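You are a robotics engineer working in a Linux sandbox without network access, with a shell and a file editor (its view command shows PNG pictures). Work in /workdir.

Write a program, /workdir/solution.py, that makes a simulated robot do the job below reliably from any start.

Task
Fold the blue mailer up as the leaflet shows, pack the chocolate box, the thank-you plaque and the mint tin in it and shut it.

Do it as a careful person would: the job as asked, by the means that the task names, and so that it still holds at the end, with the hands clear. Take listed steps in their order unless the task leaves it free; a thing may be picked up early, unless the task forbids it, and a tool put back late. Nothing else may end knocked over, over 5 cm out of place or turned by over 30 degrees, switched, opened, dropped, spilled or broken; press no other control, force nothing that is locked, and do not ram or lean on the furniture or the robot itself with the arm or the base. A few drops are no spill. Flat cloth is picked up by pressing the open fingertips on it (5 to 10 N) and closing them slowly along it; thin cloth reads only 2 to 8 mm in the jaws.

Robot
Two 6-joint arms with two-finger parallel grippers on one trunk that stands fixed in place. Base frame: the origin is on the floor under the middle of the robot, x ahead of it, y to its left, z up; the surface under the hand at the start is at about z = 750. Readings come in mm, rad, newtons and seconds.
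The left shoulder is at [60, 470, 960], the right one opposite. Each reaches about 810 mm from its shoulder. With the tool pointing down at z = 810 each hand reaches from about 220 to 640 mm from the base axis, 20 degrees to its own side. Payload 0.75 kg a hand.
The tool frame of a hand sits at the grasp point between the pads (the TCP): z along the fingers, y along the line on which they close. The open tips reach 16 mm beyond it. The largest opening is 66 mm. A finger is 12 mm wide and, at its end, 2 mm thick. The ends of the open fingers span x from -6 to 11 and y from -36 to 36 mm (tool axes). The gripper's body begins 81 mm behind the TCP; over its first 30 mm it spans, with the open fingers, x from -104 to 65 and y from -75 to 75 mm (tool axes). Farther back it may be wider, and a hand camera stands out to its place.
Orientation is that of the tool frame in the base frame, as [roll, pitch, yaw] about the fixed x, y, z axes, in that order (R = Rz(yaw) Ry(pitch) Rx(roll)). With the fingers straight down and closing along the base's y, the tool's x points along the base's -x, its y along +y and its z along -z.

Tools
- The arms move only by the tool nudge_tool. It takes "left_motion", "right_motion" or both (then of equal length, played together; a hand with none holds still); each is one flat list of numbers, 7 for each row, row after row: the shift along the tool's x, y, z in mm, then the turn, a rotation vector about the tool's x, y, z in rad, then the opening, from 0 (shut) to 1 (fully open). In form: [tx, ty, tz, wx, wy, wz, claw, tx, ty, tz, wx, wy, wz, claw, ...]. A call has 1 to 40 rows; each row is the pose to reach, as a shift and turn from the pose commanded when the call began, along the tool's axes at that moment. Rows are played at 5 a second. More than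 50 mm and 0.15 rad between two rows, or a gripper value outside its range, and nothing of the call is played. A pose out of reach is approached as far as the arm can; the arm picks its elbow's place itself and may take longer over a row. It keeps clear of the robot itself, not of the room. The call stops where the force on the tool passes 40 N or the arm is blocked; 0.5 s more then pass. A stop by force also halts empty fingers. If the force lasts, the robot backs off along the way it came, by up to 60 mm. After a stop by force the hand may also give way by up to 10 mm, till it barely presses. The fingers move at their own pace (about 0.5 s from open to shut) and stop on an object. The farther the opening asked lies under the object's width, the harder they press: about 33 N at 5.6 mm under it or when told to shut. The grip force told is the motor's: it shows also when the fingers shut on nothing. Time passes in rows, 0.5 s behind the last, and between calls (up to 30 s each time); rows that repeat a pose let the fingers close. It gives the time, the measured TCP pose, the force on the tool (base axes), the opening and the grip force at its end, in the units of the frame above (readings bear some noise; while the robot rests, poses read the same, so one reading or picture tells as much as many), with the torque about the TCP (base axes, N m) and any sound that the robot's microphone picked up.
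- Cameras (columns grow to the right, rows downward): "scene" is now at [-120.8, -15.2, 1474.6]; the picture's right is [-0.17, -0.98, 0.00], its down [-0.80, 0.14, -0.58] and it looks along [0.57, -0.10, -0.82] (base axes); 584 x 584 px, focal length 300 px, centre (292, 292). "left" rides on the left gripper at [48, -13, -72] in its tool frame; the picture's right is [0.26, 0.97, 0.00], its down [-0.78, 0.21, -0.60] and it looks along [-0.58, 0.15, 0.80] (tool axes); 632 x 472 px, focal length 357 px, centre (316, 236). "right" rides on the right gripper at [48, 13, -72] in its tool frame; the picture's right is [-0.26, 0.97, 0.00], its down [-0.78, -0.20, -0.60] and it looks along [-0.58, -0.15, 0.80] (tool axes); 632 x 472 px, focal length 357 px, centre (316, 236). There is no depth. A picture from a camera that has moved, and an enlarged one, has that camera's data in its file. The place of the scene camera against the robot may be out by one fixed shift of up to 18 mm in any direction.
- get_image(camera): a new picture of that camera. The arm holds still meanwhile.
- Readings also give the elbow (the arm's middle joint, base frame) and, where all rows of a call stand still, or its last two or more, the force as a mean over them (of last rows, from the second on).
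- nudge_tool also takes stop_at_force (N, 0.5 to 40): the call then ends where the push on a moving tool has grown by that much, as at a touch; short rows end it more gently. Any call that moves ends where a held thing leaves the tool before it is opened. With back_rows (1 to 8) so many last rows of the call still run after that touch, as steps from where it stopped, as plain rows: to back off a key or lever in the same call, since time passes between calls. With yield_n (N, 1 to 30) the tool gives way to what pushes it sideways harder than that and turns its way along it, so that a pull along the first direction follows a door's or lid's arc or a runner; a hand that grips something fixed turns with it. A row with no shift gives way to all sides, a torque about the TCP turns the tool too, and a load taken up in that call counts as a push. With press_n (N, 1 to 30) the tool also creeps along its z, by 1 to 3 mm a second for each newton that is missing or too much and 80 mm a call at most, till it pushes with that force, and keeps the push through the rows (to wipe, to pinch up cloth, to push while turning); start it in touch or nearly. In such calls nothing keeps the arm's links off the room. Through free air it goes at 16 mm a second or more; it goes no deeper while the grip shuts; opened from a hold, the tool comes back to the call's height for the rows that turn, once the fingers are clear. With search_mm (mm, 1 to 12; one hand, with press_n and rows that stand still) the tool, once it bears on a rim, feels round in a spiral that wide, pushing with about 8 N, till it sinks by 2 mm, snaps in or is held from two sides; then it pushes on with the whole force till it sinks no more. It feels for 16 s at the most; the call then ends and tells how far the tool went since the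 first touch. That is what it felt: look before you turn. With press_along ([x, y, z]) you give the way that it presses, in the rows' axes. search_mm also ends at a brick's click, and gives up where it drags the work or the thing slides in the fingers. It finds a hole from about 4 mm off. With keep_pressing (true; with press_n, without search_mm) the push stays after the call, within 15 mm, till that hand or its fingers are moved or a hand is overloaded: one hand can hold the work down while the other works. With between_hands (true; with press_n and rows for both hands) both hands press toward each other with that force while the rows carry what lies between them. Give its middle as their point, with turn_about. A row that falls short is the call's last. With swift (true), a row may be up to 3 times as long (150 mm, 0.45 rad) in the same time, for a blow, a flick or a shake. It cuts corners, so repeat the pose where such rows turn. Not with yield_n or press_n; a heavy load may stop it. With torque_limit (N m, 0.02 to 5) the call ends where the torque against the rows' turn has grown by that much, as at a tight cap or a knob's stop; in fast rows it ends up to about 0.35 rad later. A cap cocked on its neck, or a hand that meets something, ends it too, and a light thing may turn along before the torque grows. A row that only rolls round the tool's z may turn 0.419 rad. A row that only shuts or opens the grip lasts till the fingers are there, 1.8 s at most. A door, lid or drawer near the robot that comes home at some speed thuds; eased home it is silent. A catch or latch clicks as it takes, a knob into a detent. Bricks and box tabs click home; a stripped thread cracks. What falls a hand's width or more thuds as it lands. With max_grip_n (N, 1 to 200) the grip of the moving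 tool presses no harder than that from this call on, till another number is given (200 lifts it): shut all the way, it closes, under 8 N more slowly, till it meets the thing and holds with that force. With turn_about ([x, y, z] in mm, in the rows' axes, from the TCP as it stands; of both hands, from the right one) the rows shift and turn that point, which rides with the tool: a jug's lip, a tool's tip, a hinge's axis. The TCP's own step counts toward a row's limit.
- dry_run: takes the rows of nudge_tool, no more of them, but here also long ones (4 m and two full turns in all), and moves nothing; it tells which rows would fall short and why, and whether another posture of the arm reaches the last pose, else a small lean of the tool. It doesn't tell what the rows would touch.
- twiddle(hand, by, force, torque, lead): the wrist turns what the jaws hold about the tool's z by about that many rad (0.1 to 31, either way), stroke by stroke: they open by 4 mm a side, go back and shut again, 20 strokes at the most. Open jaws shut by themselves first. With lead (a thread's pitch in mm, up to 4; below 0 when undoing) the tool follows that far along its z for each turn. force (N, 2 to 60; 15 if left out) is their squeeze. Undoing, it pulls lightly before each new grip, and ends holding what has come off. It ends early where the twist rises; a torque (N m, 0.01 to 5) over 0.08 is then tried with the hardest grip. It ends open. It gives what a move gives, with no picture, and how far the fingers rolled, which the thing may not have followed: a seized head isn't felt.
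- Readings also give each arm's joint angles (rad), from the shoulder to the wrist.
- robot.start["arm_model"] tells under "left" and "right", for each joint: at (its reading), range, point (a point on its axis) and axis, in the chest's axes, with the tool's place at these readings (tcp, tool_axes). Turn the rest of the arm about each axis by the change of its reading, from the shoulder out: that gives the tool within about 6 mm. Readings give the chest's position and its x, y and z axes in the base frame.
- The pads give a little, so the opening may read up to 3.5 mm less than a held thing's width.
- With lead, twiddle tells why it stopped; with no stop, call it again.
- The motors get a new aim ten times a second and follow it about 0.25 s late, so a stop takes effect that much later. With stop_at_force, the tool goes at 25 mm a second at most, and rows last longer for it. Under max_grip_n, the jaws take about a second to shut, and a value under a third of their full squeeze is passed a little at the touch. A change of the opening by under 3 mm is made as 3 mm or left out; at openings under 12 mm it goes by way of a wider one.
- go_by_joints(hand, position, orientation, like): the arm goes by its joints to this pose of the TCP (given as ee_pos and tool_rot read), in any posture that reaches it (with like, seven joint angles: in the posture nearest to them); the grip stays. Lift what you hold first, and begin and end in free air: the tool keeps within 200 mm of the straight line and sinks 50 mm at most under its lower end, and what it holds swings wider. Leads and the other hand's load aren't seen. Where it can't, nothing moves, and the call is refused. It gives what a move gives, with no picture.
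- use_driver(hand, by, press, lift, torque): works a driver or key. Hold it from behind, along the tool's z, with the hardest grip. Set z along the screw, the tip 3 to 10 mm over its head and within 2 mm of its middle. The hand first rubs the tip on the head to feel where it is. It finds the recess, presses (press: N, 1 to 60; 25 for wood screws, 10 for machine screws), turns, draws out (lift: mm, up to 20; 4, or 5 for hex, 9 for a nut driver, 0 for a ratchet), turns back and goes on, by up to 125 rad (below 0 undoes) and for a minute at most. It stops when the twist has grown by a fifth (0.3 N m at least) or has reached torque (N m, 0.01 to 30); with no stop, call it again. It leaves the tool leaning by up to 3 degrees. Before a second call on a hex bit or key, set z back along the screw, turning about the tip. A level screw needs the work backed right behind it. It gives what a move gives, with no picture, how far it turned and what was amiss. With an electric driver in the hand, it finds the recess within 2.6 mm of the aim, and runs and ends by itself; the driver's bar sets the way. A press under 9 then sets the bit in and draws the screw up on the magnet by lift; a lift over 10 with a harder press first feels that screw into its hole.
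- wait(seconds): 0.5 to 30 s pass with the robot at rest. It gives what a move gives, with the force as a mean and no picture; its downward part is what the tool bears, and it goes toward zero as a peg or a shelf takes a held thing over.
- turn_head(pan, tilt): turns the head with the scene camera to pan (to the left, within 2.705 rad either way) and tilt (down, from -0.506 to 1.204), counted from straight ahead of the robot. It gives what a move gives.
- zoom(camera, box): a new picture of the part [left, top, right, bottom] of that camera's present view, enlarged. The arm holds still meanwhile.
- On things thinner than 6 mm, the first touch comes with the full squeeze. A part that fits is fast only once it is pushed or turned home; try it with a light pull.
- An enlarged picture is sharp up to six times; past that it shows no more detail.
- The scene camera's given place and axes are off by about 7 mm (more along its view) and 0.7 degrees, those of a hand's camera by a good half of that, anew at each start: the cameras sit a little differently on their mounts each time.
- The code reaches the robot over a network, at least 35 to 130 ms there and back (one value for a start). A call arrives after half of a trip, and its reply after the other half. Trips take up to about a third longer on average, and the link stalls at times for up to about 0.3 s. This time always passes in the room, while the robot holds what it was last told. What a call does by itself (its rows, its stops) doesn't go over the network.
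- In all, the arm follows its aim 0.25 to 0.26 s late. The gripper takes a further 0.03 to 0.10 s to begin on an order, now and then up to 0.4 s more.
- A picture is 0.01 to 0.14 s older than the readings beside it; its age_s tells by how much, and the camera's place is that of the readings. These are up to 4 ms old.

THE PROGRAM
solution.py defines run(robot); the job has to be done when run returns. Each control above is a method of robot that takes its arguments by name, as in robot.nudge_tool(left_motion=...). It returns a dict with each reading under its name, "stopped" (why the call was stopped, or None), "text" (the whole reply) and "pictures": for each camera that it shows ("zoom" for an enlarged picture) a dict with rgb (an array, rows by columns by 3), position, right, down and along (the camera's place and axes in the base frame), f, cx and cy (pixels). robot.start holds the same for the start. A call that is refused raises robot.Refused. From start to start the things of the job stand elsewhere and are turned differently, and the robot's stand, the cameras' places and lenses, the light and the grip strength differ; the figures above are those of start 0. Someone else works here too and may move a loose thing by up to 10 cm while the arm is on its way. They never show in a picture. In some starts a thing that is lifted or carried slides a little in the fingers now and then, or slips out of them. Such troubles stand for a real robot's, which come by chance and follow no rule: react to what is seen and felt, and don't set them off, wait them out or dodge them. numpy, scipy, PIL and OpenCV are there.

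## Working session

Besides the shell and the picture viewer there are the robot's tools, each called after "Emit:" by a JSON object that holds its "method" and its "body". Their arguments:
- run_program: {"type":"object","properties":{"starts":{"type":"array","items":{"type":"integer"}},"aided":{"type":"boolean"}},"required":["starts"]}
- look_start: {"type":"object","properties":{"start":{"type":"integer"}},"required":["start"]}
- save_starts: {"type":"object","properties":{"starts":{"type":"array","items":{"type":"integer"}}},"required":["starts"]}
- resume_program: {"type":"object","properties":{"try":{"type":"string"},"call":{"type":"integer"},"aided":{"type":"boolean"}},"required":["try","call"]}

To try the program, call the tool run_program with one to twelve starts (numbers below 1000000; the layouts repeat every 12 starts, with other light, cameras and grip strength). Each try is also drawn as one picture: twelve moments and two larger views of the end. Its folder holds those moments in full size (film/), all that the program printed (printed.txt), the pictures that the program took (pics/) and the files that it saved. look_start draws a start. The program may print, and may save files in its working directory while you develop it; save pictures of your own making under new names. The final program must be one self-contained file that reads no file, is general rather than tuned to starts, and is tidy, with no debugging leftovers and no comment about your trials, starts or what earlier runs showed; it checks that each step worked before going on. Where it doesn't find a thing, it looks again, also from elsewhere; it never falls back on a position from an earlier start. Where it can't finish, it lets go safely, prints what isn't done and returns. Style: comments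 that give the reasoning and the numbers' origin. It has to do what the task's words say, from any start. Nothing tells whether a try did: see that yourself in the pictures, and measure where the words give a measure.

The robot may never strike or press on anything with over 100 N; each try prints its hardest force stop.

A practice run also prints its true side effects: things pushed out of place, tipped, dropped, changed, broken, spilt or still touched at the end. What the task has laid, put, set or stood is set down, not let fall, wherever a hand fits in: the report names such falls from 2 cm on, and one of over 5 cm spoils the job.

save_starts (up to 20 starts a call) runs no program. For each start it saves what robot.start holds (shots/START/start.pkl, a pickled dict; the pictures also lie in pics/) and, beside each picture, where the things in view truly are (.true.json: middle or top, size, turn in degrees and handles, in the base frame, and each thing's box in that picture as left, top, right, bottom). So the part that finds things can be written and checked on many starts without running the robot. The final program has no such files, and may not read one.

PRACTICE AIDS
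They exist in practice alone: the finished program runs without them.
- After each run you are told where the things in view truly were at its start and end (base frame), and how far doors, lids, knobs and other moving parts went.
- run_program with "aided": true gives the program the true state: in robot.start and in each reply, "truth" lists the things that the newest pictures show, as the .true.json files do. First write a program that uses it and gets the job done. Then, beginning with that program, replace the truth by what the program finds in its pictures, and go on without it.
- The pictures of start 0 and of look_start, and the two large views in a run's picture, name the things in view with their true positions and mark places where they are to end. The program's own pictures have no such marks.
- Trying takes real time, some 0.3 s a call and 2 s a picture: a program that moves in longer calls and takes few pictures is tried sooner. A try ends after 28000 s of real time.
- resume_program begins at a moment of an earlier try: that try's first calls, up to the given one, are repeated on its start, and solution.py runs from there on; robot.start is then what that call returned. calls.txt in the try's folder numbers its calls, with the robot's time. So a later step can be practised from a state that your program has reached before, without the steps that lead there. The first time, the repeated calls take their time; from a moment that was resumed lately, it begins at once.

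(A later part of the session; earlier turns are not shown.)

View /tmp/ends.png

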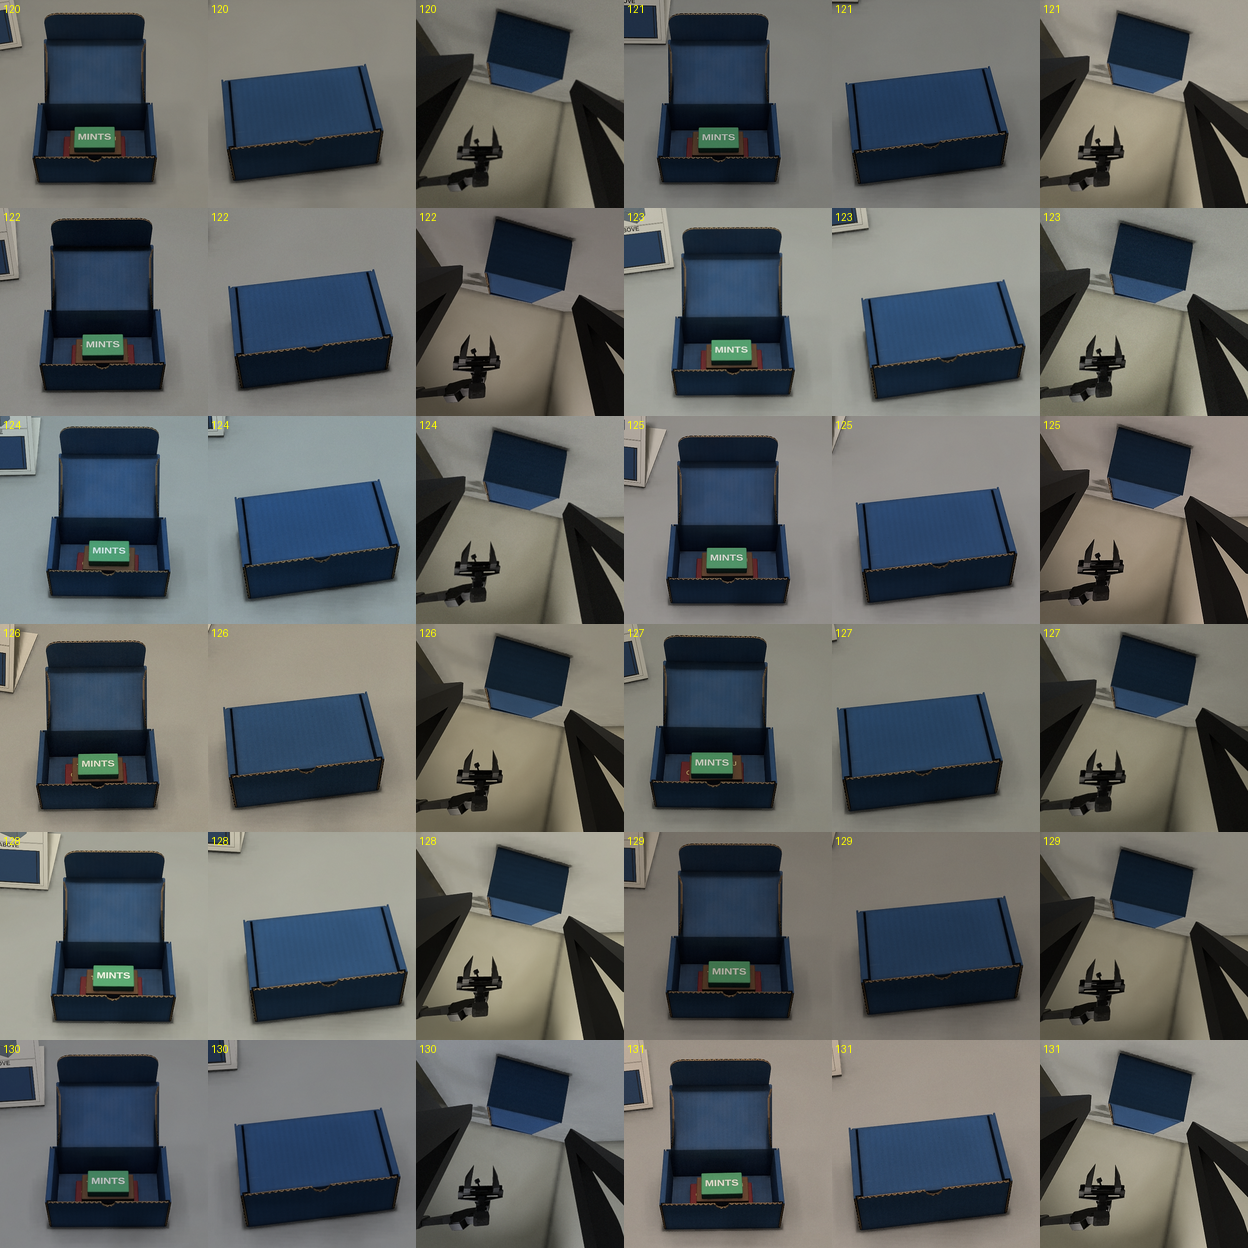

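Emit:
{"method": "run_program", "body": {"starts": [3000,3001,3002,3003,3004,3005,3006,3007,3008,3009,3010,3011]}}

```text
start 3000: the program ran to its end; ended at 1183 s after 564 calls; force stops 0; side effects: none; picture: runs/112_start3000/film.png
truly, at the start (base frame, mm): blue mailer middle [266.0, -38.0, 751.0], turned -91.0 degrees; chocolate box middle [468.0, 252.0, 758.0], turned -97.0 degrees; blue mailer inside top [270.0, -38.0, 753.0], turned -91.0 degrees; thank-you plaque middle [321.0, -409.0, 758.0], turned -100.0 degrees; mint tin middle [508.0, -266.0, 758.0], turned -116.0 degrees; blue mailer left outer wall middle [268.0, 98.0, 751.0], turned to -0.0 degrees (shut 90.0, open 0.0); blue mailer left back ear middle [360.0, 81.0, 751.0], turned to 0.0 degrees (shut 90.0, open 0.0); blue mailer left wall top middle [268.0, 139.0, 751.0], turned to 0.0 degrees (shut 90.0, open 0.0); blue mailer back wall middle [360.0, -39.0, 751.0], turned to -0.0 degrees (shut 90.0, open 0.0); blue mailer left inner wall middle [269.0, 179.0, 751.0], turned to 0.0 degrees (shut 90.0, open 0.0); blue mailer left lid wing middle [454.0, 75.0, 751.0], turned to 0.0 degrees (shut 90.0, open 0.0); blue mailer lid middle [453.0, -40.0, 751.0], turned to -0.0 degrees (shut 90.0, open 0.0); blue mailer right inner wall middle [264.0, -255.0, 751.0], turned to 0.0 degrees (shut 90.0, open 0.0); blue mailer right back ear middle [357.0, -159.0, 751.0], turned to 0.0 degrees (shut 90.0, open 0.0); blue mailer right lid wing middle [451.0, -155.0, 751.0], turned to 0.0 degrees (shut 90.0, open 0.0); blue mailer right outer wall middle [265.0, -174.0, 751.0], turned to -0.0 degrees (shut 90.0, open 0.0)
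truly, at the end (base frame, mm): blue mailer middle [403.0, 1.0, 751.0], turned -83.0 degrees; blue mailer left wall top middle [391.0, 96.0, 827.0], turned to 89.1 degrees (shut 90.0, open 0.0); blue mailer right wall top middle [414.0, -93.0, 827.0], turned to 88.7 degrees (shut 90.0, open 0.0); blue mailer left outer wall middle [391.0, 99.0, 789.0], turned to 89.6 degrees (shut 90.0, open 0.0); blue mailer left front ear middle [360.0, 92.0, 788.0], turned to 89.5 degrees (shut 90.0, open 0.0); blue mailer left inner wall middle [392.0, 92.0, 790.0], turned to 90.4 degrees (shut 90.0, open 0.0); blue mailer right front ear middle [383.0, -97.0, 788.0], turned to 89.5 degrees (shut 90.0, open 0.0); blue mailer left lid wing middle [395.0, 84.0, 797.0], turned to 98.4 degrees (shut 90.0, open 0.0); blue mailer right outer wall middle [415.0, -97.0, 789.0], turned to 89.6 degrees (shut 90.0, open 0.0); blue mailer right inner wall middle [414.0, -89.0, 790.0], turned to 90.7 degrees (shut 90.0, open 0.0); blue mailer right lid wing middle [415.0, -81.0, 797.0], turned to 98.6 degrees (shut 90.0, open 0.0); mailer leaflet middle [720.0, 376.0, 883.0], turned -78.0 degrees
truly, parts that move: blue mailer left outer wall turns from 90 (shut) to 0 (open) degrees: -0 at the start, -0 to 90.3 on the way, 89.6 at the end; blue mailer left back ear turns from 90 (shut) to 0 (open) degrees: 0 at the start, -78.8 to 172 on the way, 89.5 at the end; blue mailer left wall top turns from 90 (shut) to 0 (open) degrees: 0 at the start, 0 to 99.6 on the way, 89.1 at the end; blue mailer back wall turns from 90 (shut) to 0 (open) degrees: -0 at the start, -0 to 161.8 on the way, 91 at the end; blue mailer left inner wall turns from 90 (shut) to 0 (open) degrees: 0 at the start, -0.1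 to 109.8 on the way, 90.4 at the end; blue mailer left lid wing turns from 90 (shut) to 0 (open) degrees: 0 at the start, 0 to 172 on the way, 98.4 at the end; blue mailer lid turns from 90 (shut) to 0 (open) degrees: -0 at the start, -83.8 to 91.4 on the way, 91.4 at the end; blue mailer right inner wall turns from 90 (shut) to 0 (open) degrees: 0 at the start, 0 to 109.9 on the way, 90.7 at the end
pack the thank-you plaque: stopped in row 3 (right hand): the held thing left the tool; the commanded pose is now the measured one
The mailer is folded, packed and shut.

start 3001: the program ran to its end; ended at 1150 s after 532 calls; force stops 0; side effects: none; picture: runs/112_start3001/film.png
truly, at the start (base frame, mm): blue mailer middle [282.0, 7.0, 751.0], turned -85.0 degrees; chocolate box middle [434.0, 357.0, 758.0], turned -63.0 degrees; blue mailer inside top [286.0, 8.0, 753.0], turned -85.0 degrees; thank-you plaque middle [307.0, -408.0, 758.0], turned -112.0 degrees; mint tin middle [441.0, -239.0, 758.0], turned -85.0 degrees; blue mailer right back ear middle [385.0, -105.0, 751.0], turned to 0.0 degrees (shut 90.0, open 0.0); blue mailer right wall top middle [297.0, -169.0, 751.0], turned to 0.0 degrees (shut 90.0, open 0.0); blue mailer right inner wall middle [301.0, -209.0, 751.0], turned to 0.0 degrees (shut 90.0, open 0.0); blue mailer right outer wall middle [294.0, -128.0, 751.0], turned to -0.0 degrees (shut 90.0, open 0.0); blue mailer right lid wing middle [477.0, -91.0, 751.0], turned to 0.0 degrees (shut 90.0, open 0.0); blue mailer right front ear middle [200.0, -121.0, 751.0], turned to -0.0 degrees (shut 90.0, open 0.0); blue mailer back wall middle [376.0, 15.0, 751.0], turned to -0.0 degrees (shut 90.0, open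 0.0); blue mailer lid middle [468.0, 23.0, 751.0], turned to -0.0 degrees (shut 90.0, open 0.0); blue mailer left outer wall middle [270.0, 143.0, 751.0], turned to -0.0 degrees (shut 90.0, open 0.0); blue mailer left back ear middle [364.0, 135.0, 751.0], turned to 0.0 degrees (shut 90.0, open 0.0); blue mailer front wall middle [189.0, -1.0, 751.0], turned to -0.0 degrees (shut 90.0, open 0.0)
truly, at the end (base frame, mm): blue mailer middle [401.0, 3.0, 751.0], turned -83.0 degrees; blue mailer left wall top middle [389.0, 98.0, 827.0], turned to 89.1 degrees (shut 90.0, open 0.0); blue mailer right wall top middle [413.0, -91.0, 827.0], turned to 87.7 degrees (shut 90.0, open 0.0); blue mailer left outer wall middle [389.0, 101.0, 789.0], turned to 89.6 degrees (shut 90.0, open 0.0); blue mailer left front ear middle [358.0, 94.0, 788.0], turned to 89.5 degrees (shut 90.0, open 0.0); blue mailer left inner wall middle [390.0, 94.0, 790.0], turned to 90.3 degrees (shut 90.0, open 0.0); blue mailer right front ear middle [382.0, -95.0, 788.0], turned to 89.5 degrees (shut 90.0, open 0.0); blue mailer left lid wing middle [393.0, 86.0, 797.0], turned to 98.5 degrees (shut 90.0, open 0.0); blue mailer right outer wall middle [414.0, -94.0, 789.0], turned to 89.6 degrees (shut 90.0, open 0.0); blue mailer right inner wall middle [413.0, -87.0, 790.0], turned to 91.7 degrees (shut 90.0, open 0.0); blue mailer right lid wing middle [414.0, -79.0, 797.0], turned to 98.5 degrees (shut 90.0, open 0.0)
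truly, parts that move: blue mailer right back ear turns from 90 (shut) to 0 (open) degrees: 0 at the start, -78.9 to 172 on the way, 89.5 at the end; blue mailer right wall top turns from 90 (shut) to 0 (open) degrees: 0 at the start, -1.7 to 94.4 on the way, 87.7 at the end; blue mailer right inner wall turns from 90 (shut) to 0 (open) degrees: 0 at the start, 0 to 109.9 on the way, 91.7 at the end; blue mailer right outer wall turns from 90 (shut) to 0 (open) degrees: -0 at the start, -0 to 90.5 on the way, 89.6 at the end; blue mailer right lid wing turns from 90 (shut) to 0 (open) degrees: 0 at the start, -1.2 to 172 on the way, 98.5 at the end; blue mailer right front ear turns from 90 (shut) to 0 (open) degrees: -0 at the start, -60.8 to 172 on the way, 89.5 at the end; blue mailer back wall turns from 90 (shut) to 0 (open) degrees: -0 at the start, -0 to 161.9 on the way, 91 at the end; blue mailer lid turns from 90 (shut) to 0 (open) degrees: -0 at the start, -84.1 to 91.4 on the way, 91.4 at the end
The mailer is folded, packed and shut.

start 3002: the program ran to its end; ended at 1270 s after 604 calls; force stops 0; side effects: none; picture: runs/112_start3002/film.png
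truly, at the start (base frame, mm): blue mailer middle [346.0, -65.0, 751.0], turned -74.0 degrees; chocolate box middle [434.0, 375.0, 758.0], turned -63.0 degrees; blue mailer inside top [350.0, -64.0, 753.0], turned -74.0 degrees; thank-you plaque middle [287.0, -351.0, 758.0], turned -83.0 degrees; mint tin middle [449.0, -361.0, 758.0], turned -79.0 degrees; blue mailer right wall top middle [394.0, -235.0, 751.0], turned to 0.0 degrees (shut 90.0, open 0.0); blue mailer right front ear middle [290.0, -206.0, 751.0], turned to -0.0 degrees (shut 90.0, open 0.0); blue mailer right inner wall middle [405.0, -274.0, 751.0], turned to 0.0 degrees (shut 90.0, open 0.0); blue mailer right outer wall middle [383.0, -196.0, 751.0], turned to -0.0 degrees (shut 90.0, open 0.0); blue mailer left outer wall middle [309.0, 66.0, 751.0], turned to -0.0 degrees (shut 90.0, open 0.0); blue mailer left wall top middle [297.0, 105.0, 751.0], turned to 0.0 degrees (shut 90.0, open 0.0); blue mailer left inner wall middle [286.0, 144.0, 751.0], turned to 0.0 degrees (shut 90.0, open 0.0); blue mailer right back ear middle [468.0, -155.0, 751.0], turned to 0.0 degrees (shut 90.0, open 0.0); blue mailer left front ear middle [224.0, 25.0, 751.0], turned to -0.0 degrees (shut 90.0, open 0.0); blue mailer front wall middle [256.0, -91.0, 751.0], turned to -0.0 degrees (shut 90.0, open 0.0); blue mailer left back ear middle [402.0, 76.0, 751.0], turned to 0.0 degrees (shut 90.0, open 0.0)
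truly, at the end (base frame, mm): blue mailer middle [399.0, 4.0, 751.0], turned -83.0 degrees; blue mailer left wall top middle [387.0, 99.0, 827.0], turned to 89.7 degrees (shut 90.0, open 0.0); mailer leaflet middle [657.0, 387.0, 883.0], turned -82.0 degrees; blue mailer right wall top middle [410.0, -90.0, 827.0], turned to 89.1 degrees (shut 90.0, open 0.0); blue mailer left outer wall middle [387.0, 102.0, 789.0], turned to 89.6 degrees (shut 90.0, open 0.0); blue mailer left front ear middle [356.0, 95.0, 788.0], turned to 89.5 degrees (shut 90.0, open 0.0); blue mailer left inner wall middle [388.0, 95.0, 790.0], turned to 89.8 degrees (shut 90.0, open 0.0); blue mailer right front ear middle [379.0, -94.0, 788.0], turned to 89.5 degrees (shut 90.0, open 0.0); blue mailer left lid wing middle [391.0, 87.0, 797.0], turned to 98.4 degrees (shut 90.0, open 0.0); blue mailer right outer wall middle [410.0, -94.0, 789.0], turned to 89.6 degrees (shut 90.0, open 0.0); blue mailer right inner wall middle [409.0, -86.0, 790.0], turned to 90.3 degrees (shut 90.0, open 0.0); blue mailer right lid wing middle [411.0, -78.0, 797.0], turned to 98.5 degrees (shut 90.0, open 0.0)
truly, parts that move: blue mailer right wall top turns from 90 (shut) to 0 (open) degrees: 0 at the start, -1.7 to 99 on the way, 89.1 at the end; blue mailer right front ear turns from 90 (shut) to 0 (open) degrees: -0 at the start, -67.9 to 172 on the way, 89.5 at the end; blue mailer right inner wall turns from 90 (shut) to 0 (open) degrees: 0 at the start, -0.1 to 109.6 on the way, 90.3 at the end; blue mailer right outer wall turns from 90 (shut) to 0 (open) degrees: -0 at the start, -0 to 90.5 on the way, 89.6 at the end; blue mailer left outer wall turns from 90 (shut) to 0 (open) degrees: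 -0 at the start, -0 to 90.3 on the way, 89.6 at the end; blue mailer left wall top turns from 90 (shut) to 0 (open) degrees: 0 at the start, 0 to 99.4 on the way, 89.7 at the end; blue mailer left inner wall turns from 90 (shut) to 0 (open) degrees: 0 at the start, -0.1 to 110 on the way, 89.8 at the end; blue mailer right back ear turns from 90 (shut) to 0 (open) degrees: 0 at the start, -78.8 to 172 on the way, 89.5 at the end
pack the chocolate box: stopped in row 6 (left hand): the held thing left the tool; the commanded pose is now the measured one
The mailer is folded, packed and shut.

start 3003: the program ran to its end; ended at 1203 s after 560 calls; force stops 0; side effects: none; picture: runs/112_start3003/film.png
truly, at the start (base frame, mm): blue mailer middle [313.0, -18.0, 751.0], turned -123.0 degrees; chocolate box middle [460.0, 370.0, 758.0], turned -89.0 degrees; blue mailer inside top [316.0, -20.0, 753.0], turned -123.0 degrees; thank-you plaque middle [322.0, -264.0, 758.0], turned -87.0 degrees; mint tin middle [516.0, -340.0, 758.0], turned -76.0 degrees; blue mailer left front ear middle [300.0, 133.0, 751.0], turned to -0.0 degrees (shut 90.0, open 0.0); blue mailer left outer wall middle [387.0, 96.0, 751.0], turned to -0.0 degrees (shut 90.0, open 0.0); blue mailer left wall top middle [409.0, 131.0, 751.0], turned to 0.0 degrees (shut 90.0, open 0.0); blue mailer left inner wall middle [431.0, 164.0, 751.0], turned to 0.0 degrees (shut 90.0, open 0.0); blue mailer right lid wing middle [406.0, -215.0, 751.0], turned to 0.0 degrees (shut 90.0, open 0.0); blue mailer right back ear middle [325.0, -169.0, 751.0], turned to 0.0 degrees (shut 90.0, open 0.0); blue mailer front wall middle [234.0, 33.0, 751.0], turned to -0.0 degrees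 (shut 90.0, open 0.0); blue mailer left back ear middle [456.0, 33.0, 751.0], turned to 0.0 degrees (shut 90.0, open 0.0); blue mailer lid middle [469.0, -119.0, 751.0], turned to -0.0 degrees (shut 90.0, open 0.0); blue mailer back wall middle [392.0, -69.0, 751.0], turned to -0.0 degrees (shut 90.0, open 0.0); blue mailer right outer wall middle [239.0, -132.0, 751.0], turned to -0.0 degrees (shut 90.0, open 0.0)
truly, at the end (base frame, mm): blue mailer middle [393.0, 3.0, 751.0], turned -83.0 degrees; blue mailer left wall top middle [382.0, 98.0, 827.0], turned to 88.4 degrees (shut 90.0, open 0.0); blue mailer right wall top middle [405.0, -91.0, 827.0], turned to 89.1 degrees (shut 90.0, open 0.0); blue mailer left outer wall middle [381.0, 101.0, 789.0], turned to 89.6 degrees (shut 90.0, open 0.0); blue mailer left front ear middle [350.0, 94.0, 788.0], turned to 89.5 degrees (shut 90.0, open 0.0); blue mailer left inner wall middle [382.0, 94.0, 790.0], turned to 91.0 degrees (shut 90.0, open 0.0); blue mailer right front ear middle [373.0, -95.0, 788.0], turned to 89.5 degrees (shut 90.0, open 0.0); blue mailer left lid wing middle [385.0, 86.0, 797.0], turned to 98.5 degrees (shut 90.0, open 0.0); blue mailer right outer wall middle [405.0, -94.0, 789.0], turned to 89.6 degrees (shut 90.0, open 0.0); blue mailer right inner wall middle [404.0, -87.0, 790.0], turned to 90.3 degrees (shut 90.0, open 0.0); blue mailer right lid wing middle [405.0, -79.0, 797.0], turned to 98.5 degrees (shut 90.0, open 0.0); mailer leaflet middle [695.0, 345.0, 883.0], turned -79.0 degrees
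truly, parts that move: blue mailer left front ear turns from 90 (shut) to 0 (open) degrees: -0 at the start, -57.8 to 172 on the way, 89.5 at the end; blue mailer left outer wall turns from 90 (shut) to 0 (open) degrees: -0 at the start, -0 to 90.4 on the way, 89.6 at the end; blue mailer left wall top turns from 90 (shut) to 0 (open) degrees: 0 at the start, 0 to 99.3 on the way, 88.4 at the end; blue mailer left inner wall turns from 90 (shut) to 0 (open) degrees: 0 at the start, -1.5 to 108.9 on the way, 91 at the end; blue mailer right lid wing turns from 90 (shut) to 0 (open) degrees: 0 at the start, -2.2 to 172 on the way, 98.5 at the end; blue mailer right back ear turns from 90 (shut) to 0 (open) degrees: 0 at the start, -78.8 to 172 on the way, 89.5 at the end; blue mailer front wall turns from 90 (shut) to 0 (open) degrees: -0 at the start, -0 to 155 on the way, 89.3 at the end; blue mailer left back ear turns from 90 (shut) to 0 (open) degrees: 0 at the start, -78.8 to 172 on the way, 89.5 at the end
The mailer is folded, packed and shut.

start 3004: the program ran to its end; ended at 1257 s after 585 calls; force stops 0; side effects: none; picture: runs/112_start3004/film.png
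truly, at the start (base frame, mm): blue mailer middle [285.0, -3.0, 751.0], turned -96.0 degrees; chocolate box middle [355.0, 380.0, 758.0], turned -74.0 degrees; blue mailer inside top [289.0, -4.0, 753.0], turned -96.0 degrees; thank-you plaque middle [409.0, -255.0, 758.0], turned -53.0 degrees; mint tin middle [530.0, -236.0, 758.0], turned -52.0 degrees; blue mailer right back ear middle [364.0, -133.0, 751.0], turned to 0.0 degrees (shut 90.0, open 0.0); blue mailer left back ear middle [389.0, 107.0, 751.0], turned to 0.0 degrees (shut 90.0, open 0.0); blue mailer left wall top middle [303.0, 173.0, 751.0], turned to 0.0 degrees (shut 90.0, open 0.0); blue mailer left inner wall middle [307.0, 213.0, 751.0], turned to 0.0 degrees (shut 90.0, open 0.0); blue mailer left outer wall middle [299.0, 132.0, 751.0], turned to -0.0 degrees (shut 90.0, open 0.0); blue mailer right lid wing middle [458.0, -137.0, 751.0], turned to 0.0 degrees (shut 90.0, open 0.0); blue mailer right wall top middle [266.0, -179.0, 751.0], turned to 0.0 degrees (shut 90.0, open 0.0); blue mailer right outer wall middle [271.0, -139.0, 751.0], turned to -0.0 degrees (shut 90.0, open 0.0); blue mailer right inner wall middle [262.0, -219.0, 751.0], turned to 0.0 degrees (shut 90.0, open 0.0); blue mailer left lid wing middle [481.0, 92.0, 751.0], turned to 0.0 degrees (shut 90.0, open 0.0); blue mailer back wall middle [378.0, -13.0, 751.0], turned to -0.0 degrees (shut 90.0, open 0.0)
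truly, at the end (base frame, mm): blue mailer middle [387.0, 1.0, 751.0], turned -81.0 degrees; blue mailer left wall top middle [373.0, 95.0, 827.0], turned to 89.3 degrees (shut 90.0, open 0.0); blue mailer right wall top middle [401.0, -93.0, 827.0], turned to 86.8 degrees (shut 90.0, open 0.0); blue mailer left outer wall middle [372.0, 98.0, 789.0], turned to 89.6 degrees (shut 90.0, open 0.0); blue mailer left front ear middle [341.0, 90.0, 788.0], turned to 89.5 degrees (shut 90.0, open 0.0); blue mailer right front ear middle [370.0, -98.0, 788.0], turned to 89.5 degrees (shut 90.0, open 0.0); blue mailer left inner wall middle [373.0, 91.0, 790.0], turned to 90.2 degrees (shut 90.0, open 0.0); blue mailer left lid wing middle [376.0, 83.0, 797.0], turned to 98.5 degrees (shut 90.0, open 0.0); blue mailer right outer wall middle [401.0, -97.0, 789.0], turned to 89.6 degrees (shut 90.0, open 0.0); blue mailer right inner wall middle [400.0, -90.0, 790.0], turned to 92.6 degrees (shut 90.0, open 0.0); blue mailer right lid wing middle [401.0, -80.0, 797.0], turned to 99.2 degrees (shut 90.0, open 0.0); mailer leaflet middle [713.0, 364.0, 883.0], turned -89.0 degrees
truly, parts that move: blue mailer right back ear turns from 90 (shut) to 0 (open) degrees: 0 at the start, -78.9 to 172 on the way, 89.5 at the end; blue mailer left back ear turns from 90 (shut) to 0 (open) degrees: 0 at the start, -78.9 to 172 on the way, 89.5 at the end; blue mailer left wall top turns from 90 (shut) to 0 (open) degrees: 0 at the start, 0 to 98.2 on the way, 89.3 at the end; blue mailer left inner wall turns from 90 (shut) to 0 (open) degrees: 0 at the start, -8.5 to 109.6 on the way, 90.2 at the end; blue mailer left outer wall turns from 90 (shut) to 0 (open) degrees: -0 at the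 start, -0 to 90.4 on the way, 89.6 at the end; blue mailer right lid wing turns from 90 (shut) to 0 (open) degrees: 0 at the start, -1.2 to 172 on the way, 99.2 at the end; blue mailer right wall top turns from 90 (shut) to 0 (open) degrees: 0 at the start, -1.5 to 94.7 on the way, 86.8 at the end; blue mailer right outer wall turns from 90 (shut) to 0 (open) degrees: -0 at the start, -0 to 90.8 on the way, 89.6 at the end
pack the thank-you plaque: stopped in row 7 (right hand): the held thing left the tool; the commanded pose is now the measured one
The mailer is folded, packed and shut.

start 3005: the program ran to its end; ended at 1147 s after 540 calls; force stops 0; side effects: none; picture: runs/112_start3005/film.png
truly, at the start (base frame, mm): blue mailer middle [310.0, -41.0, 751.0], turned -110.0 degrees; chocolate box middle [347.0, 346.0, 758.0], turned -98.0 degrees; blue mailer inside top [313.0, -43.0, 753.0], turned -110.0 degrees; thank-you plaque middle [312.0, -377.0, 758.0], turned -63.0 degrees; mint tin middle [443.0, -311.0, 758.0], turned -105.0 degrees; blue mailer right back ear middle [355.0, -186.0, 751.0], turned to 0.0 degrees (shut 90.0, open 0.0); blue mailer left front ear middle [264.0, 103.0, 751.0], turned to -0.0 degrees (shut 90.0, open 0.0); blue mailer right wall top middle [249.0, -207.0, 751.0], turned to 0.0 degrees (shut 90.0, open 0.0); blue mailer right lid wing middle [445.0, -213.0, 751.0], turned to 0.0 degrees (shut 90.0, open 0.0); blue mailer front wall middle [221.0, -9.0, 751.0], turned to -0.0 degrees (shut 90.0, open 0.0); blue mailer right inner wall middle [235.0, -245.0, 751.0], turned to 0.0 degrees (shut 90.0, open 0.0); blue mailer right outer wall middle [263.0, -169.0, 751.0], turned to -0.0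 degrees (shut 90.0, open 0.0); blue mailer left outer wall middle [356.0, 87.0, 751.0], turned to -0.0 degrees (shut 90.0, open 0.0); blue mailer left wall top middle [370.0, 125.0, 751.0], turned to 0.0 degrees (shut 90.0, open 0.0); blue mailer left inner wall middle [384.0, 163.0, 751.0], turned to 0.0 degrees (shut 90.0, open 0.0); blue mailer left back ear middle [438.0, 40.0, 751.0], turned to 0.0 degrees (shut 90.0, open 0.0)
truly, at the end (base frame, mm): blue mailer middle [385.0, 4.0, 751.0], turned -81.0 degrees; blue mailer left wall top middle [371.0, 98.0, 827.0], turned to 90.0 degrees (shut 90.0, open 0.0); blue mailer right wall top middle [399.0, -91.0, 827.0], turned to 87.9 degrees (shut 90.0, open 0.0); blue mailer right front ear middle [368.0, -95.0, 788.0], turned to 89.6 degrees (shut 90.0, open 0.0); blue mailer left outer wall middle [371.0, 101.0, 789.0], turned to 89.6 degrees (shut 90.0, open 0.0); blue mailer left front ear middle [340.0, 93.0, 788.0], turned to 89.6 degrees (shut 90.0, open 0.0); blue mailer right outer wall middle [400.0, -94.0, 789.0], turned to 89.6 degrees (shut 90.0, open 0.0); blue mailer left inner wall middle [372.0, 94.0, 790.0], turned to 89.4 degrees (shut 90.0, open 0.0); blue mailer right inner wall middle [399.0, -87.0, 790.0], turned to 91.6 degrees (shut 90.0, open 0.0); blue mailer left lid wing middle [375.0, 86.0, 797.0], turned to 98.5 degrees (shut 90.0, open 0.0); blue mailer right lid wing middle [400.0, -78.0, 797.0], turned to 98.6 degrees (shut 90.0, open 0.0)
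truly, parts that move: blue mailer right back ear turns from 90 (shut) to 0 (open) degrees: 0 at the start, -78.9 to 172 on the way, 89.5 at the end; blue mailer left front ear turns from 90 (shut) to 0 (open) degrees: -0 at the start, -58 to 172 on the way, 89.6 at the end; blue mailer right wall top turns from 90 (shut) to 0 (open) degrees: 0 at the start, -1.5 to 97.8 on the way, 87.9 at the end; blue mailer right lid wing turns from 90 (shut) to 0 (open) degrees: 0 at the start, -1.2 to 172 on the way, 98.6 at the end; blue mailer front wall turns from 90 (shut) to 0 (open) degrees: -0 at the start, -0 to 155 on the way, 89.3 at the end; blue mailer right inner wall turns from 90 (shut) to 0 (open) degrees: 0 at the start, 0 to 109.8 on the way, 91.6 at the end; blue mailer right outer wall turns from 90 (shut) to 0 (open) degrees: -0 at the start, -0 to 90.5 on the way, 89.6 at the end; blue mailer left outer wall turns from 90 (shut) to 0 (open) degrees: -0 at the start, -0 to 90.4 on the way, 89.6 at the end
The mailer is folded, packed and shut.

start 3006: the program ran to its end; ended at 1260 s after 588 calls; force stops 0; side effects: none; picture: runs/112_start3006/film.png
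truly, at the start (base frame, mm): blue mailer middle [312.0, -76.0, 751.0], turned -124.0 degrees; chocolate box middle [328.0, 365.0, 758.0], turned -64.0 degrees; blue mailer inside top [315.0, -78.0, 753.0], turned -124.0 degrees; thank-you plaque middle [291.0, -387.0, 758.0], turned -89.0 degrees; mint tin middle [378.0, -366.0, 758.0], turned -100.0 degrees; blue mailer left outer wall middle [389.0, 36.0, 751.0], turned to -0.0 degrees (shut 90.0, open 0.0); blue mailer left front ear middle [303.0, 75.0, 751.0], turned to -0.0 degrees (shut 90.0, open 0.0); blue mailer left wall top middle [412.0, 70.0, 751.0], turned to 0.0 degrees (shut 90.0, open 0.0); blue mailer left back ear middle [456.0, -29.0, 751.0], turned to 0.0 degrees (shut 90.0, open 0.0); blue mailer left inner wall middle [434.0, 103.0, 751.0], turned to 0.0 degrees (shut 90.0, open 0.0); blue mailer front wall middle [234.0, -23.0, 751.0], turned to -0.0 degrees (shut 90.0, open 0.0); blue mailer back wall middle [390.0, -129.0, 751.0], turned to -0.0 degrees (shut 90.0, open 0.0); blue mailer right lid wing middle [401.0, -276.0, 751.0], turned to 0.0 degrees (shut 90.0, open 0.0); blue mailer right back ear middle [321.0, -228.0, 751.0], turned to 0.0 degrees (shut 90.0, open 0.0); blue mailer left lid wing middle [530.0, -86.0, 751.0], turned to 0.0 degrees (shut 90.0, open 0.0); blue mailer right inner wall middle [190.0, -255.0, 751.0], turned to 0.0 degrees (shut 90.0, open 0.0)
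truly, at the end (base frame, mm): blue mailer middle [394.0, 10.0, 751.0], turned -82.0 degrees; blue mailer left wall top middle [381.0, 104.0, 827.0], turned to 88.6 degrees (shut 90.0, open 0.0); blue mailer left outer wall middle [381.0, 108.0, 789.0], turned to 89.6 degrees (shut 90.0, open 0.0); blue mailer left front ear middle [350.0, 100.0, 788.0], turned to 89.5 degrees (shut 90.0, open 0.0); blue mailer right wall top middle [407.0, -84.0, 827.0], turned to 87.9 degrees (shut 90.0, open 0.0); blue mailer left inner wall middle [382.0, 101.0, 790.0], turned to 90.8 degrees (shut 90.0, open 0.0); blue mailer left lid wing middle [385.0, 92.0, 797.0], turned to 98.8 degrees (shut 90.0, open 0.0); blue mailer right front ear middle [375.0, -88.0, 788.0], turned to 89.5 degrees (shut 90.0, open 0.0); blue mailer right outer wall middle [407.0, -88.0, 789.0], turned to 89.6 degrees (shut 90.0, open 0.0); blue mailer right inner wall middle [406.0, -81.0, 790.0], turned to 91.6 degrees (shut 90.0, open 0.0); blue mailer right lid wing middle [407.0, -72.0, 797.0], turned to 98.8 degrees (shut 90.0, open 0.0)
truly, parts that move: blue mailer left outer wall turns from 90 (shut) to 0 (open) degrees: -0 at the start, -0 to 90.4 on the way, 89.6 at the end; blue mailer left front ear turns from 90 (shut) to 0 (open) degrees: -0 at the start, -57.2 to 172 on the way, 89.5 at the end; blue mailer left wall top turns from 90 (shut) to 0 (open) degrees: 0 at the start, 0 to 99.5 on the way, 88.6 at the end; blue mailer left back ear turns from 90 (shut) to 0 (open) degrees: 0 at the start, -78.9 to 172 on the way, 89.5 at the end; blue mailer left inner wall turns from 90 (shut) to 0 (open) degrees: 0 at the start, -0.1 to 109.7 on the way, 90.8 at the end; blue mailer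 front wall turns from 90 (shut) to 0 (open) degrees: -0 at the start, -0 to 154.8 on the way, 89.3 at the end; blue mailer back wall turns from 90 (shut) to 0 (open) degrees: -0 at the start, -0 to 162 on the way, 91 at the end; blue mailer right lid wing turns from 90 (shut) to 0 (open) degrees: 0 at the start, -1.7 to 172 on the way, 98.8 at the end
move the chocolate box out of the way: stopped in row 3 (left hand): the held thing left the tool; the commanded pose is now the measured one
pack the chocolate box: stopped in row 7 (left hand): the held thing left the tool; the commanded pose is now the measured one
The mailer is folded, packed and shut.

start 3007: the program ran to its end; ended at 1221 s after 551 calls; force stops 0; side effects: none; picture: runs/112_start3007/film.png
truly, at the start (base frame, mm): blue mailer middle [290.0, -39.0, 751.0], turned -77.0 degrees; chocolate box middle [356.0, 375.0, 758.0], turned -55.0 degrees; blue mailer inside top [294.0, -38.0, 753.0], turned -77.0 degrees; thank-you plaque middle [313.0, -401.0, 758.0], turned -117.0 degrees; mint tin middle [492.0, -272.0, 758.0], turned -61.0 degrees; blue mailer right inner wall middle [340.0, -250.0, 751.0], turned to 0.0 degrees (shut 90.0, open 0.0); blue mailer left outer wall middle [259.0, 94.0, 751.0], turned to -0.0 degrees (shut 90.0, open 0.0); blue mailer right wall top middle [331.0, -211.0, 751.0], turned to 0.0 degrees (shut 90.0, open 0.0); blue mailer left wall top middle [249.0, 133.0, 751.0], turned to 0.0 degrees (shut 90.0, open 0.0); blue mailer left back ear middle [353.0, 100.0, 751.0], turned to 0.0 degrees (shut 90.0, open 0.0); blue mailer right outer wall middle [322.0, -171.0, 751.0], turned to -0.0 degrees (shut 90.0, open 0.0); blue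 mailer left inner wall middle [240.0, 172.0, 751.0], turned to 0.0 degrees (shut 90.0, open 0.0); blue mailer right front ear middle [228.0, -177.0, 751.0], turned to -0.0 degrees (shut 90.0, open 0.0); blue mailer back wall middle [382.0, -17.0, 751.0], turned to -0.0 degrees (shut 90.0, open 0.0); blue mailer right back ear middle [408.0, -134.0, 751.0], turned to 0.0 degrees (shut 90.0, open 0.0); blue mailer front wall middle [199.0, -60.0, 751.0], turned to -0.0 degrees (shut 90.0, open 0.0)
truly, at the end (base frame, mm): blue mailer middle [390.0, 5.0, 751.0], turned -81.0 degrees; blue mailer left wall top middle [375.0, 99.0, 827.0], turned to 88.4 degrees (shut 90.0, open 0.0); mailer leaflet middle [661.0, 367.0, 883.0], turned -72.0 degrees; blue mailer right wall top middle [404.0, -89.0, 827.0], turned to 89.3 degrees (shut 90.0, open 0.0); blue mailer left outer wall middle [375.0, 102.0, 789.0], turned to 89.6 degrees (shut 90.0, open 0.0); blue mailer left front ear middle [344.0, 94.0, 788.0], turned to 89.5 degrees (shut 90.0, open 0.0); blue mailer left inner wall middle [376.0, 95.0, 790.0], turned to 91.0 degrees (shut 90.0, open 0.0); blue mailer right front ear middle [373.0, -94.0, 788.0], turned to 89.6 degrees (shut 90.0, open 0.0); blue mailer left lid wing middle [379.0, 87.0, 797.0], turned to 98.8 degrees (shut 90.0, open 0.0); blue mailer right outer wall middle [405.0, -93.0, 789.0], turned to 89.6 degrees (shut 90.0, open 0.0); blue mailer right inner wall middle [404.0, -86.0, 790.0], turned to 90.1 degrees (shut 90.0, open 0.0); blue mailer right lid wing middle [404.0, -77.0, 797.0], turned to 98.8 degrees (shut 90.0, open 0.0)
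truly, parts that move: blue mailer right inner wall turns from 90 (shut) to 0 (open) degrees: 0 at the start, -0.1 to 109.5 on the way, 90.1 at the end; blue mailer left outer wall turns from 90 (shut) to 0 (open) degrees: -0 at the start, -0 to 90.4 on the way, 89.6 at the end; blue mailer right wall top turns from 90 (shut) to 0 (open) degrees: 0 at the start, 0 to 97.8 on the way, 89.3 at the end; blue mailer left wall top turns from 90 (shut) to 0 (open) degrees: 0 at the start, -1.7 to 99.2 on the way, 88.4 at the end; blue mailer left back ear turns from 90 (shut) to 0 (open) degrees: 0 at the start, -78.9 to 172 on the way, 89.5 at the end; blue mailer right outer wall turns from 90 (shut) to 0 (open) degrees: -0 at the start, -0 to 90.6 on the way, 89.6 at the end; blue mailer left inner wall turns from 90 (shut) to 0 (open) degrees: 0 at the start, -0.1 to 109.8 on the way, 91 at the end; blue mailer right front ear turns from 90 (shut) to 0 (open) degrees: -0 at the start, -50.8 to 172 on the way, 89.6 at the end
The mailer is folded, packed and shut.

start 3008: the program ran to its end; ended at 1213 s after 567 calls; force stops 0; side effects: none; picture: runs/112_start3008/film.png
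truly, at the start (base frame, mm): blue mailer middle [343.0, -31.0, 751.0], turned -57.0 degrees; chocolate box middle [323.0, 376.0, 758.0], turned -72.0 degrees; blue mailer inside top [346.0, -29.0, 753.0], turned -57.0 degrees; thank-you plaque middle [319.0, -282.0, 758.0], turned -71.0 degrees; mint tin middle [459.0, -374.0, 758.0], turned -100.0 degrees; blue mailer right inner wall middle [460.0, -214.0, 751.0], turned to 0.0 degrees (shut 90.0, open 0.0); blue mailer right wall top middle [439.0, -180.0, 751.0], turned to 0.0 degrees (shut 90.0, open 0.0); blue mailer right front ear middle [330.0, -182.0, 751.0], turned to -0.0 degrees (shut 90.0, open 0.0); blue mailer right outer wall middle [417.0, -146.0, 751.0], turned to -0.0 degrees (shut 90.0, open 0.0); blue mailer right back ear middle [486.0, -82.0, 751.0], turned to 0.0 degrees (shut 90.0, open 0.0); blue mailer front wall middle [264.0, -82.0, 751.0], turned to -0.0 degrees (shut 90.0, open 0.0); blue mailer left outer wall middle [269.0, 83.0, 751.0], turned to -0.0 degrees (shut 90.0, open 0.0); blue mailer left wall top middle [247.0, 118.0, 751.0], turned to 0.0 degrees (shut 90.0, open 0.0); blue mailer left back ear middle [356.0, 120.0, 751.0], turned to 0.0 degrees (shut 90.0, open 0.0); blue mailer left front ear middle [200.0, 20.0, 751.0], turned to -0.0 degrees (shut 90.0, open 0.0); blue mailer left inner wall middle [225.0, 151.0, 751.0], turned to 0.0 degrees (shut 90.0, open 0.0)
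truly, at the end (base frame, mm): blue mailer middle [391.0, 0.0, 751.0], turned -81.0 degrees; blue mailer left wall top middle [377.0, 94.0, 827.0], turned to 89.0 degrees (shut 90.0, open 0.0); blue mailer right wall top middle [406.0, -94.0, 827.0], turned to 87.8 degrees (shut 90.0, open 0.0); blue mailer left outer wall middle [376.0, 98.0, 789.0], turned to 89.6 degrees (shut 90.0, open 0.0); blue mailer right front ear middle [375.0, -98.0, 788.0], turned to 89.5 degrees (shut 90.0, open 0.0); blue mailer left front ear middle [346.0, 89.0, 788.0], turned to 89.5 degrees (shut 90.0, open 0.0); blue mailer left inner wall middle [377.0, 91.0, 790.0], turned to 90.4 degrees (shut 90.0, open 0.0); blue mailer right outer wall middle [407.0, -97.0, 789.0], turned to 89.6 degrees (shut 90.0, open 0.0); blue mailer left lid wing middle [381.0, 83.0, 797.0], turned to 98.5 degrees (shut 90.0, open 0.0); blue mailer right inner wall middle [405.0, -90.0, 790.0], turned to 91.6 degrees (shut 90.0, open 0.0); blue mailer right lid wing middle [406.0, -81.0, 797.0], turned to 98.5 degrees (shut 90.0, open 0.0)
truly, parts that move: blue mailer right inner wall turns from 90 (shut) to 0 (open) degrees: 0 at the start, -0.1 to 109.8 on the way, 91.6 at the end; blue mailer right wall top turns from 90 (shut) to 0 (open) degrees: 0 at the start, -1.5 to 98.1 on the way, 87.8 at the end; blue mailer right front ear turns from 90 (shut) to 0 (open) degrees: -0 at the start, -55.7 to 172 on the way, 89.5 at the end; blue mailer right outer wall turns from 90 (shut) to 0 (open) degrees: -0 at the start, -0 to 90.6 on the way, 89.6 at the end; blue mailer right back ear turns from 90 (shut) to 0 (open) degrees: 0 at the start, -78.8 to 172 on the way, 89.5 at the end; blue mailer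 front wall turns from 90 (shut) to 0 (open) degrees: -0 at the start, -0 to 154.4 on the way, 89.3 at the end; blue mailer left outer wall turns from 90 (shut) to 0 (open) degrees: -0 at the start, -0 to 90.3 on the way, 89.6 at the end; blue mailer left wall top turns from 90 (shut) to 0 (open) degrees: 0 at the start, 0 to 99.4 on the way, 89 at the end
The mailer is folded, packed and shut.

start 3009: the program ran to its end; ended at 1228 s after 573 calls; force stops 0; side effects: none; picture: runs/112_start3009/film.png
truly, at the start (base frame, mm): blue mailer middle [285.0, -40.0, 751.0], turned -87.0 degrees; chocolate box middle [416.0, 382.0, 758.0], turned -91.0 degrees; blue mailer inside top [289.0, -39.0, 753.0], turned -87.0 degrees; thank-you plaque middle [298.0, -398.0, 758.0], turned -121.0 degrees; mint tin middle [398.0, -318.0, 758.0], turned -96.0 degrees; blue mailer left back ear middle [371.0, 85.0, 751.0], turned to 0.0 degrees (shut 90.0, open 0.0); blue mailer left outer wall middle [277.0, 96.0, 751.0], turned to -0.0 degrees (shut 90.0, open 0.0); blue mailer left wall top middle [275.0, 137.0, 751.0], turned to 0.0 degrees (shut 90.0, open 0.0); blue mailer back wall middle [379.0, -35.0, 751.0], turned to -0.0 degrees (shut 90.0, open 0.0); blue mailer left lid wing middle [464.0, 85.0, 751.0], turned to 0.0 degrees (shut 90.0, open 0.0); blue mailer left inner wall middle [273.0, 177.0, 751.0], turned to 0.0 degrees (shut 90.0, open 0.0); blue mailer lid middle [471.0, -30.0, 751.0], turned to -0.0 degrees (shut 90.0, open 0.0); blue mailer front wall middle [191.0, -45.0, 751.0], turned to -0.0 degrees (shut 90.0, open 0.0); blue mailer right back ear middle [384.0, -155.0, 751.0], turned to 0.0 degrees (shut 90.0,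 open 0.0); blue mailer tuck flap middle [559.0, -25.0, 751.0], turned to -0.0 degrees (shut 90.0, open 0.0); blue mailer right inner wall middle [296.0, -256.0, 751.0], turned to 0.0 degrees (shut 90.0, open 0.0)
truly, at the end (base frame, mm): blue mailer middle [390.0, 1.0, 751.0], turned -82.0 degrees; blue mailer left wall top middle [376.0, 95.0, 827.0], turned to 89.4 degrees (shut 90.0, open 0.0); blue mailer right wall top middle [404.0, -94.0, 827.0], turned to 87.7 degrees (shut 90.0, open 0.0); blue mailer right front ear middle [372.0, -98.0, 788.0], turned to 89.5 degrees (shut 90.0, open 0.0); blue mailer left outer wall middle [376.0, 98.0, 789.0], turned to 89.6 degrees (shut 90.0, open 0.0); blue mailer left front ear middle [345.0, 90.0, 788.0], turned to 89.6 degrees (shut 90.0, open 0.0); blue mailer right outer wall middle [404.0, -97.0, 789.0], turned to 89.6 degrees (shut 90.0, open 0.0); blue mailer left inner wall middle [377.0, 91.0, 790.0], turned to 90.1 degrees (shut 90.0, open 0.0); blue mailer left lid wing middle [380.0, 83.0, 797.0], turned to 98.5 degrees (shut 90.0, open 0.0); blue mailer right inner wall middle [403.0, -90.0, 790.0], turned to 91.7 degrees (shut 90.0, open 0.0); blue mailer right lid wing middle [404.0, -81.0, 797.0], turned to 98.5 degrees (shut 90.0, open 0.0)
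truly, parts that move: blue mailer left back ear turns from 90 (shut) to 0 (open) degrees: 0 at the start, -78.8 to 172 on the way, 89.5 at the end; blue mailer left outer wall turns from 90 (shut) to 0 (open) degrees: -0 at the start, -0 to 90.4 on the way, 89.6 at the end; blue mailer left wall top turns from 90 (shut) to 0 (open) degrees: 0 at the start, 0 to 99.5 on the way, 89.4 at the end; blue mailer back wall turns from 90 (shut) to 0 (open) degrees: -0 at the start, -0 to 161.9 on the way, 91 at the end; blue mailer left lid wing turns from 90 (shut) to 0 (open) degrees: 0 at the start, 0 to 172 on the way, 98.5 at the end; blue mailer left inner wall turns from 90 (shut) to 0 (open) degrees: 0 at the start, -0.1 to 109.8 on the way, 90.1 at the end; blue mailer lid turns from 90 (shut) to 0 (open) degrees: -0 at the start, -84.2 to 91.4 on the way, 91.4 at the end; blue mailer front wall turns from 90 (shut) to 0 (open) degrees: -0 at the start, -0 to 153.9 on the way, 89.3 at the end
The mailer is folded, packed and shut.

start 3010: the program ran to its end; ended at 1227 s after 584 calls; force stops 1, the hardest at 40 N; side effects: none; picture: runs/112_start3010/film.png
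truly, at the start (base frame, mm): blue mailer middle [316.0, -68.0, 751.0], turned -125.0 degrees; chocolate box middle [389.0, 362.0, 758.0], turned -84.0 degrees; blue mailer inside top [319.0, -70.0, 753.0], turned -125.0 degrees; thank-you plaque middle [295.0, -390.0, 758.0], turned -99.0 degrees; mint tin middle [435.0, -371.0, 758.0], turned -60.0 degrees; blue mailer right back ear middle [323.0, -220.0, 751.0], turned to 0.0 degrees (shut 90.0, open 0.0); blue mailer right lid wing middle [402.0, -269.0, 751.0], turned to 0.0 degrees (shut 90.0, open 0.0); blue mailer front wall middle [239.0, -14.0, 751.0], turned to -0.0 degrees (shut 90.0, open 0.0); blue mailer left front ear middle [309.0, 84.0, 751.0], turned to -0.0 degrees (shut 90.0, open 0.0); blue mailer right outer wall middle [238.0, -179.0, 751.0], turned to -0.0 degrees (shut 90.0, open 0.0); blue mailer left outer wall middle [394.0, 43.0, 751.0], turned to -0.0 degrees (shut 90.0, open 0.0); blue mailer right wall top middle [214.0, -213.0, 751.0], turned to 0.0 degrees (shut 90.0, open 0.0); blue mailer back wall middle [393.0, -122.0, 751.0], turned to -0.0 degrees (shut 90.0, open 0.0); blue mailer right inner wall middle [191.0, -246.0, 751.0], turned to 0.0 degrees (shut 90.0, open 0.0); blue mailer lid middle [468.0, -175.0, 751.0], turned to -0.0 degrees (shut 90.0, open 0.0); blue mailer left wall top middle [417.0, 77.0, 751.0], turned to 0.0 degrees (shut 90.0, open 0.0)
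truly, at the end (base frame, mm): blue mailer middle [385.0, 5.0, 751.0], turned -83.0 degrees; blue mailer left wall top middle [373.0, 99.0, 826.0], turned to 90.5 degrees (shut 90.0, open 0.0); blue mailer left outer wall middle [373.0, 102.0, 789.0], turned to 89.6 degrees (shut 90.0, open 0.0); blue mailer right wall top middle [397.0, -90.0, 827.0], turned to 87.5 degrees (shut 90.0, open 0.0); blue mailer left front ear middle [342.0, 95.0, 788.0], turned to 89.5 degrees (shut 90.0, open 0.0); blue mailer left inner wall middle [374.0, 95.0, 790.0], turned to 89.0 degrees (shut 90.0, open 0.0); blue mailer left lid wing middle [377.0, 87.0, 797.0], turned to 98.5 degrees (shut 90.0, open 0.0); blue mailer right front ear middle [366.0, -94.0, 788.0], turned to 89.5 degrees (shut 90.0, open 0.0); blue mailer right outer wall middle [398.0, -93.0, 789.0], turned to 89.6 degrees (shut 90.0, open 0.0); blue mailer right inner wall middle [397.0, -86.0, 790.0], turned to 92.0 degrees (shut 90.0, open 0.0); blue mailer right lid wing middle [398.0, -77.0, 797.0], turned to 98.7 degrees (shut 90.0, open 0.0); mailer leaflet middle [698.0, 343.0, 883.0], turned -86.0 degrees
truly, parts that move: blue mailer right back ear turns from 90 (shut) to 0 (open) degrees: 0 at the start, -78.8 to 172 on the way, 89.5 at the end; blue mailer right lid wing turns from 90 (shut) to 0 (open) degrees: 0 at the start, -1.7 to 172 on the way, 98.7 at the end; blue mailer front wall turns from 90 (shut) to 0 (open) degrees: -0 at the start, -0 to 155.7 on the way, 89.3 at the end; blue mailer left front ear turns from 90 (shut) to 0 (open) degrees: -0 at the start, -60.2 to 172 on the way, 89.5 at the end; blue mailer right outer wall turns from 90 (shut) to 0 (open) degrees: -0 at the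 start, -0 to 90.7 on the way, 89.6 at the end; blue mailer left outer wall turns from 90 (shut) to 0 (open) degrees: -0 at the start, -0 to 90.3 on the way, 89.6 at the end; blue mailer right wall top turns from 90 (shut) to 0 (open) degrees: 0 at the start, 0 to 95.4 on the way, 87.5 at the end; blue mailer back wall turns from 90 (shut) to 0 (open) degrees: -0 at the start, -0.1 to 161.9 on the way, 91 at the end
roll in the left side: stopped in row 18 (left hand): the force on the tool passed its limit at 40 N (the readings are from after the stop); the commanded pose is now the measured one
pack the thank-you plaque: stopped in row 4 (right hand): the held thing left the tool; the commanded pose is now the measured one
The mailer is folded, packed and shut.

start 3011: the program ran to its end; ended at 1197 s after 560 calls; force stops 0; side effects: none; picture: runs/112_start3011/film.png
truly, at the start (base frame, mm): blue mailer middle [323.0, 10.0, 751.0], turned -72.0 degrees; chocolate box middle [328.0, 343.0, 758.0], turned -95.0 degrees; blue mailer inside top [327.0, 11.0, 753.0], turned -72.0 degrees; thank-you plaque middle [315.0, -350.0, 758.0], turned -72.0 degrees; mint tin middle [415.0, -395.0, 758.0], turned -93.0 degrees; blue mailer right inner wall middle [390.0, -196.0, 751.0], turned to 0.0 degrees (shut 90.0, open 0.0); blue mailer right wall top middle [378.0, -158.0, 751.0], turned to 0.0 degrees (shut 90.0, open 0.0); blue mailer left back ear middle [374.0, 153.0, 751.0], turned to 0.0 degrees (shut 90.0, open 0.0); blue mailer left outer wall middle [281.0, 139.0, 751.0], turned to -0.0 degrees (shut 90.0, open 0.0); blue mailer right outer wall middle [365.0, -119.0, 751.0], turned to -0.0 degrees (shut 90.0, open 0.0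); blue mailer back wall middle [413.0, 39.0, 751.0], turned to -0.0 degrees (shut 90.0, open 0.0); blue mailer left wall top middle [268.0, 178.0, 751.0], turned to 0.0 degrees (shut 90.0, open 0.0); blue mailer left front ear middle [198.0, 96.0, 751.0], turned to -0.0 degrees (shut 90.0, open 0.0); blue mailer left inner wall middle [256.0, 216.0, 751.0], turned to 0.0 degrees (shut 90.0, open 0.0); blue mailer left lid wing middle [464.0, 177.0, 751.0], turned to 0.0 degrees (shut 90.0, open 0.0); blue mailer right back ear middle [448.0, -76.0, 751.0], turned to 0.0 degrees (shut 90.0, open 0.0)
truly, at the end (base frame, mm): blue mailer middle [397.0, 3.0, 751.0], turned -81.0 degrees; blue mailer left wall top middle [383.0, 98.0, 826.0], turned to 90.5 degrees (shut 90.0, open 0.0); blue mailer right wall top middle [411.0, -91.0, 827.0], turned to 87.8 degrees (shut 90.0, open 0.0); blue mailer left outer wall middle [382.0, 101.0, 789.0], turned to 89.6 degrees (shut 90.0, open 0.0); blue mailer right front ear middle [380.0, -95.0, 788.0], turned to 89.5 degrees (shut 90.0, open 0.0); blue mailer left front ear middle [351.0, 93.0, 788.0], turned to 89.5 degrees (shut 90.0, open 0.0); mailer leaflet middle [678.0, 371.0, 883.0], turned -80.0 degrees; blue mailer left inner wall middle [383.0, 94.0, 790.0], turned to 89.0 degrees (shut 90.0, open 0.0); blue mailer right outer wall middle [411.0, -94.0, 789.0], turned to 89.6 degrees (shut 90.0, open 0.0); blue mailer left lid wing middle [387.0, 86.0, 797.0], turned to 98.5 degrees (shut 90.0, open 0.0); blue mailer right inner wall middle [410.0, -87.0, 790.0], turned to 91.6 degrees (shut 90.0, open 0.0); blue mailer right lid wing middle [411.0, -78.0, 797.0], turned to 98.5 degrees (shut 90.0, open 0.0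)
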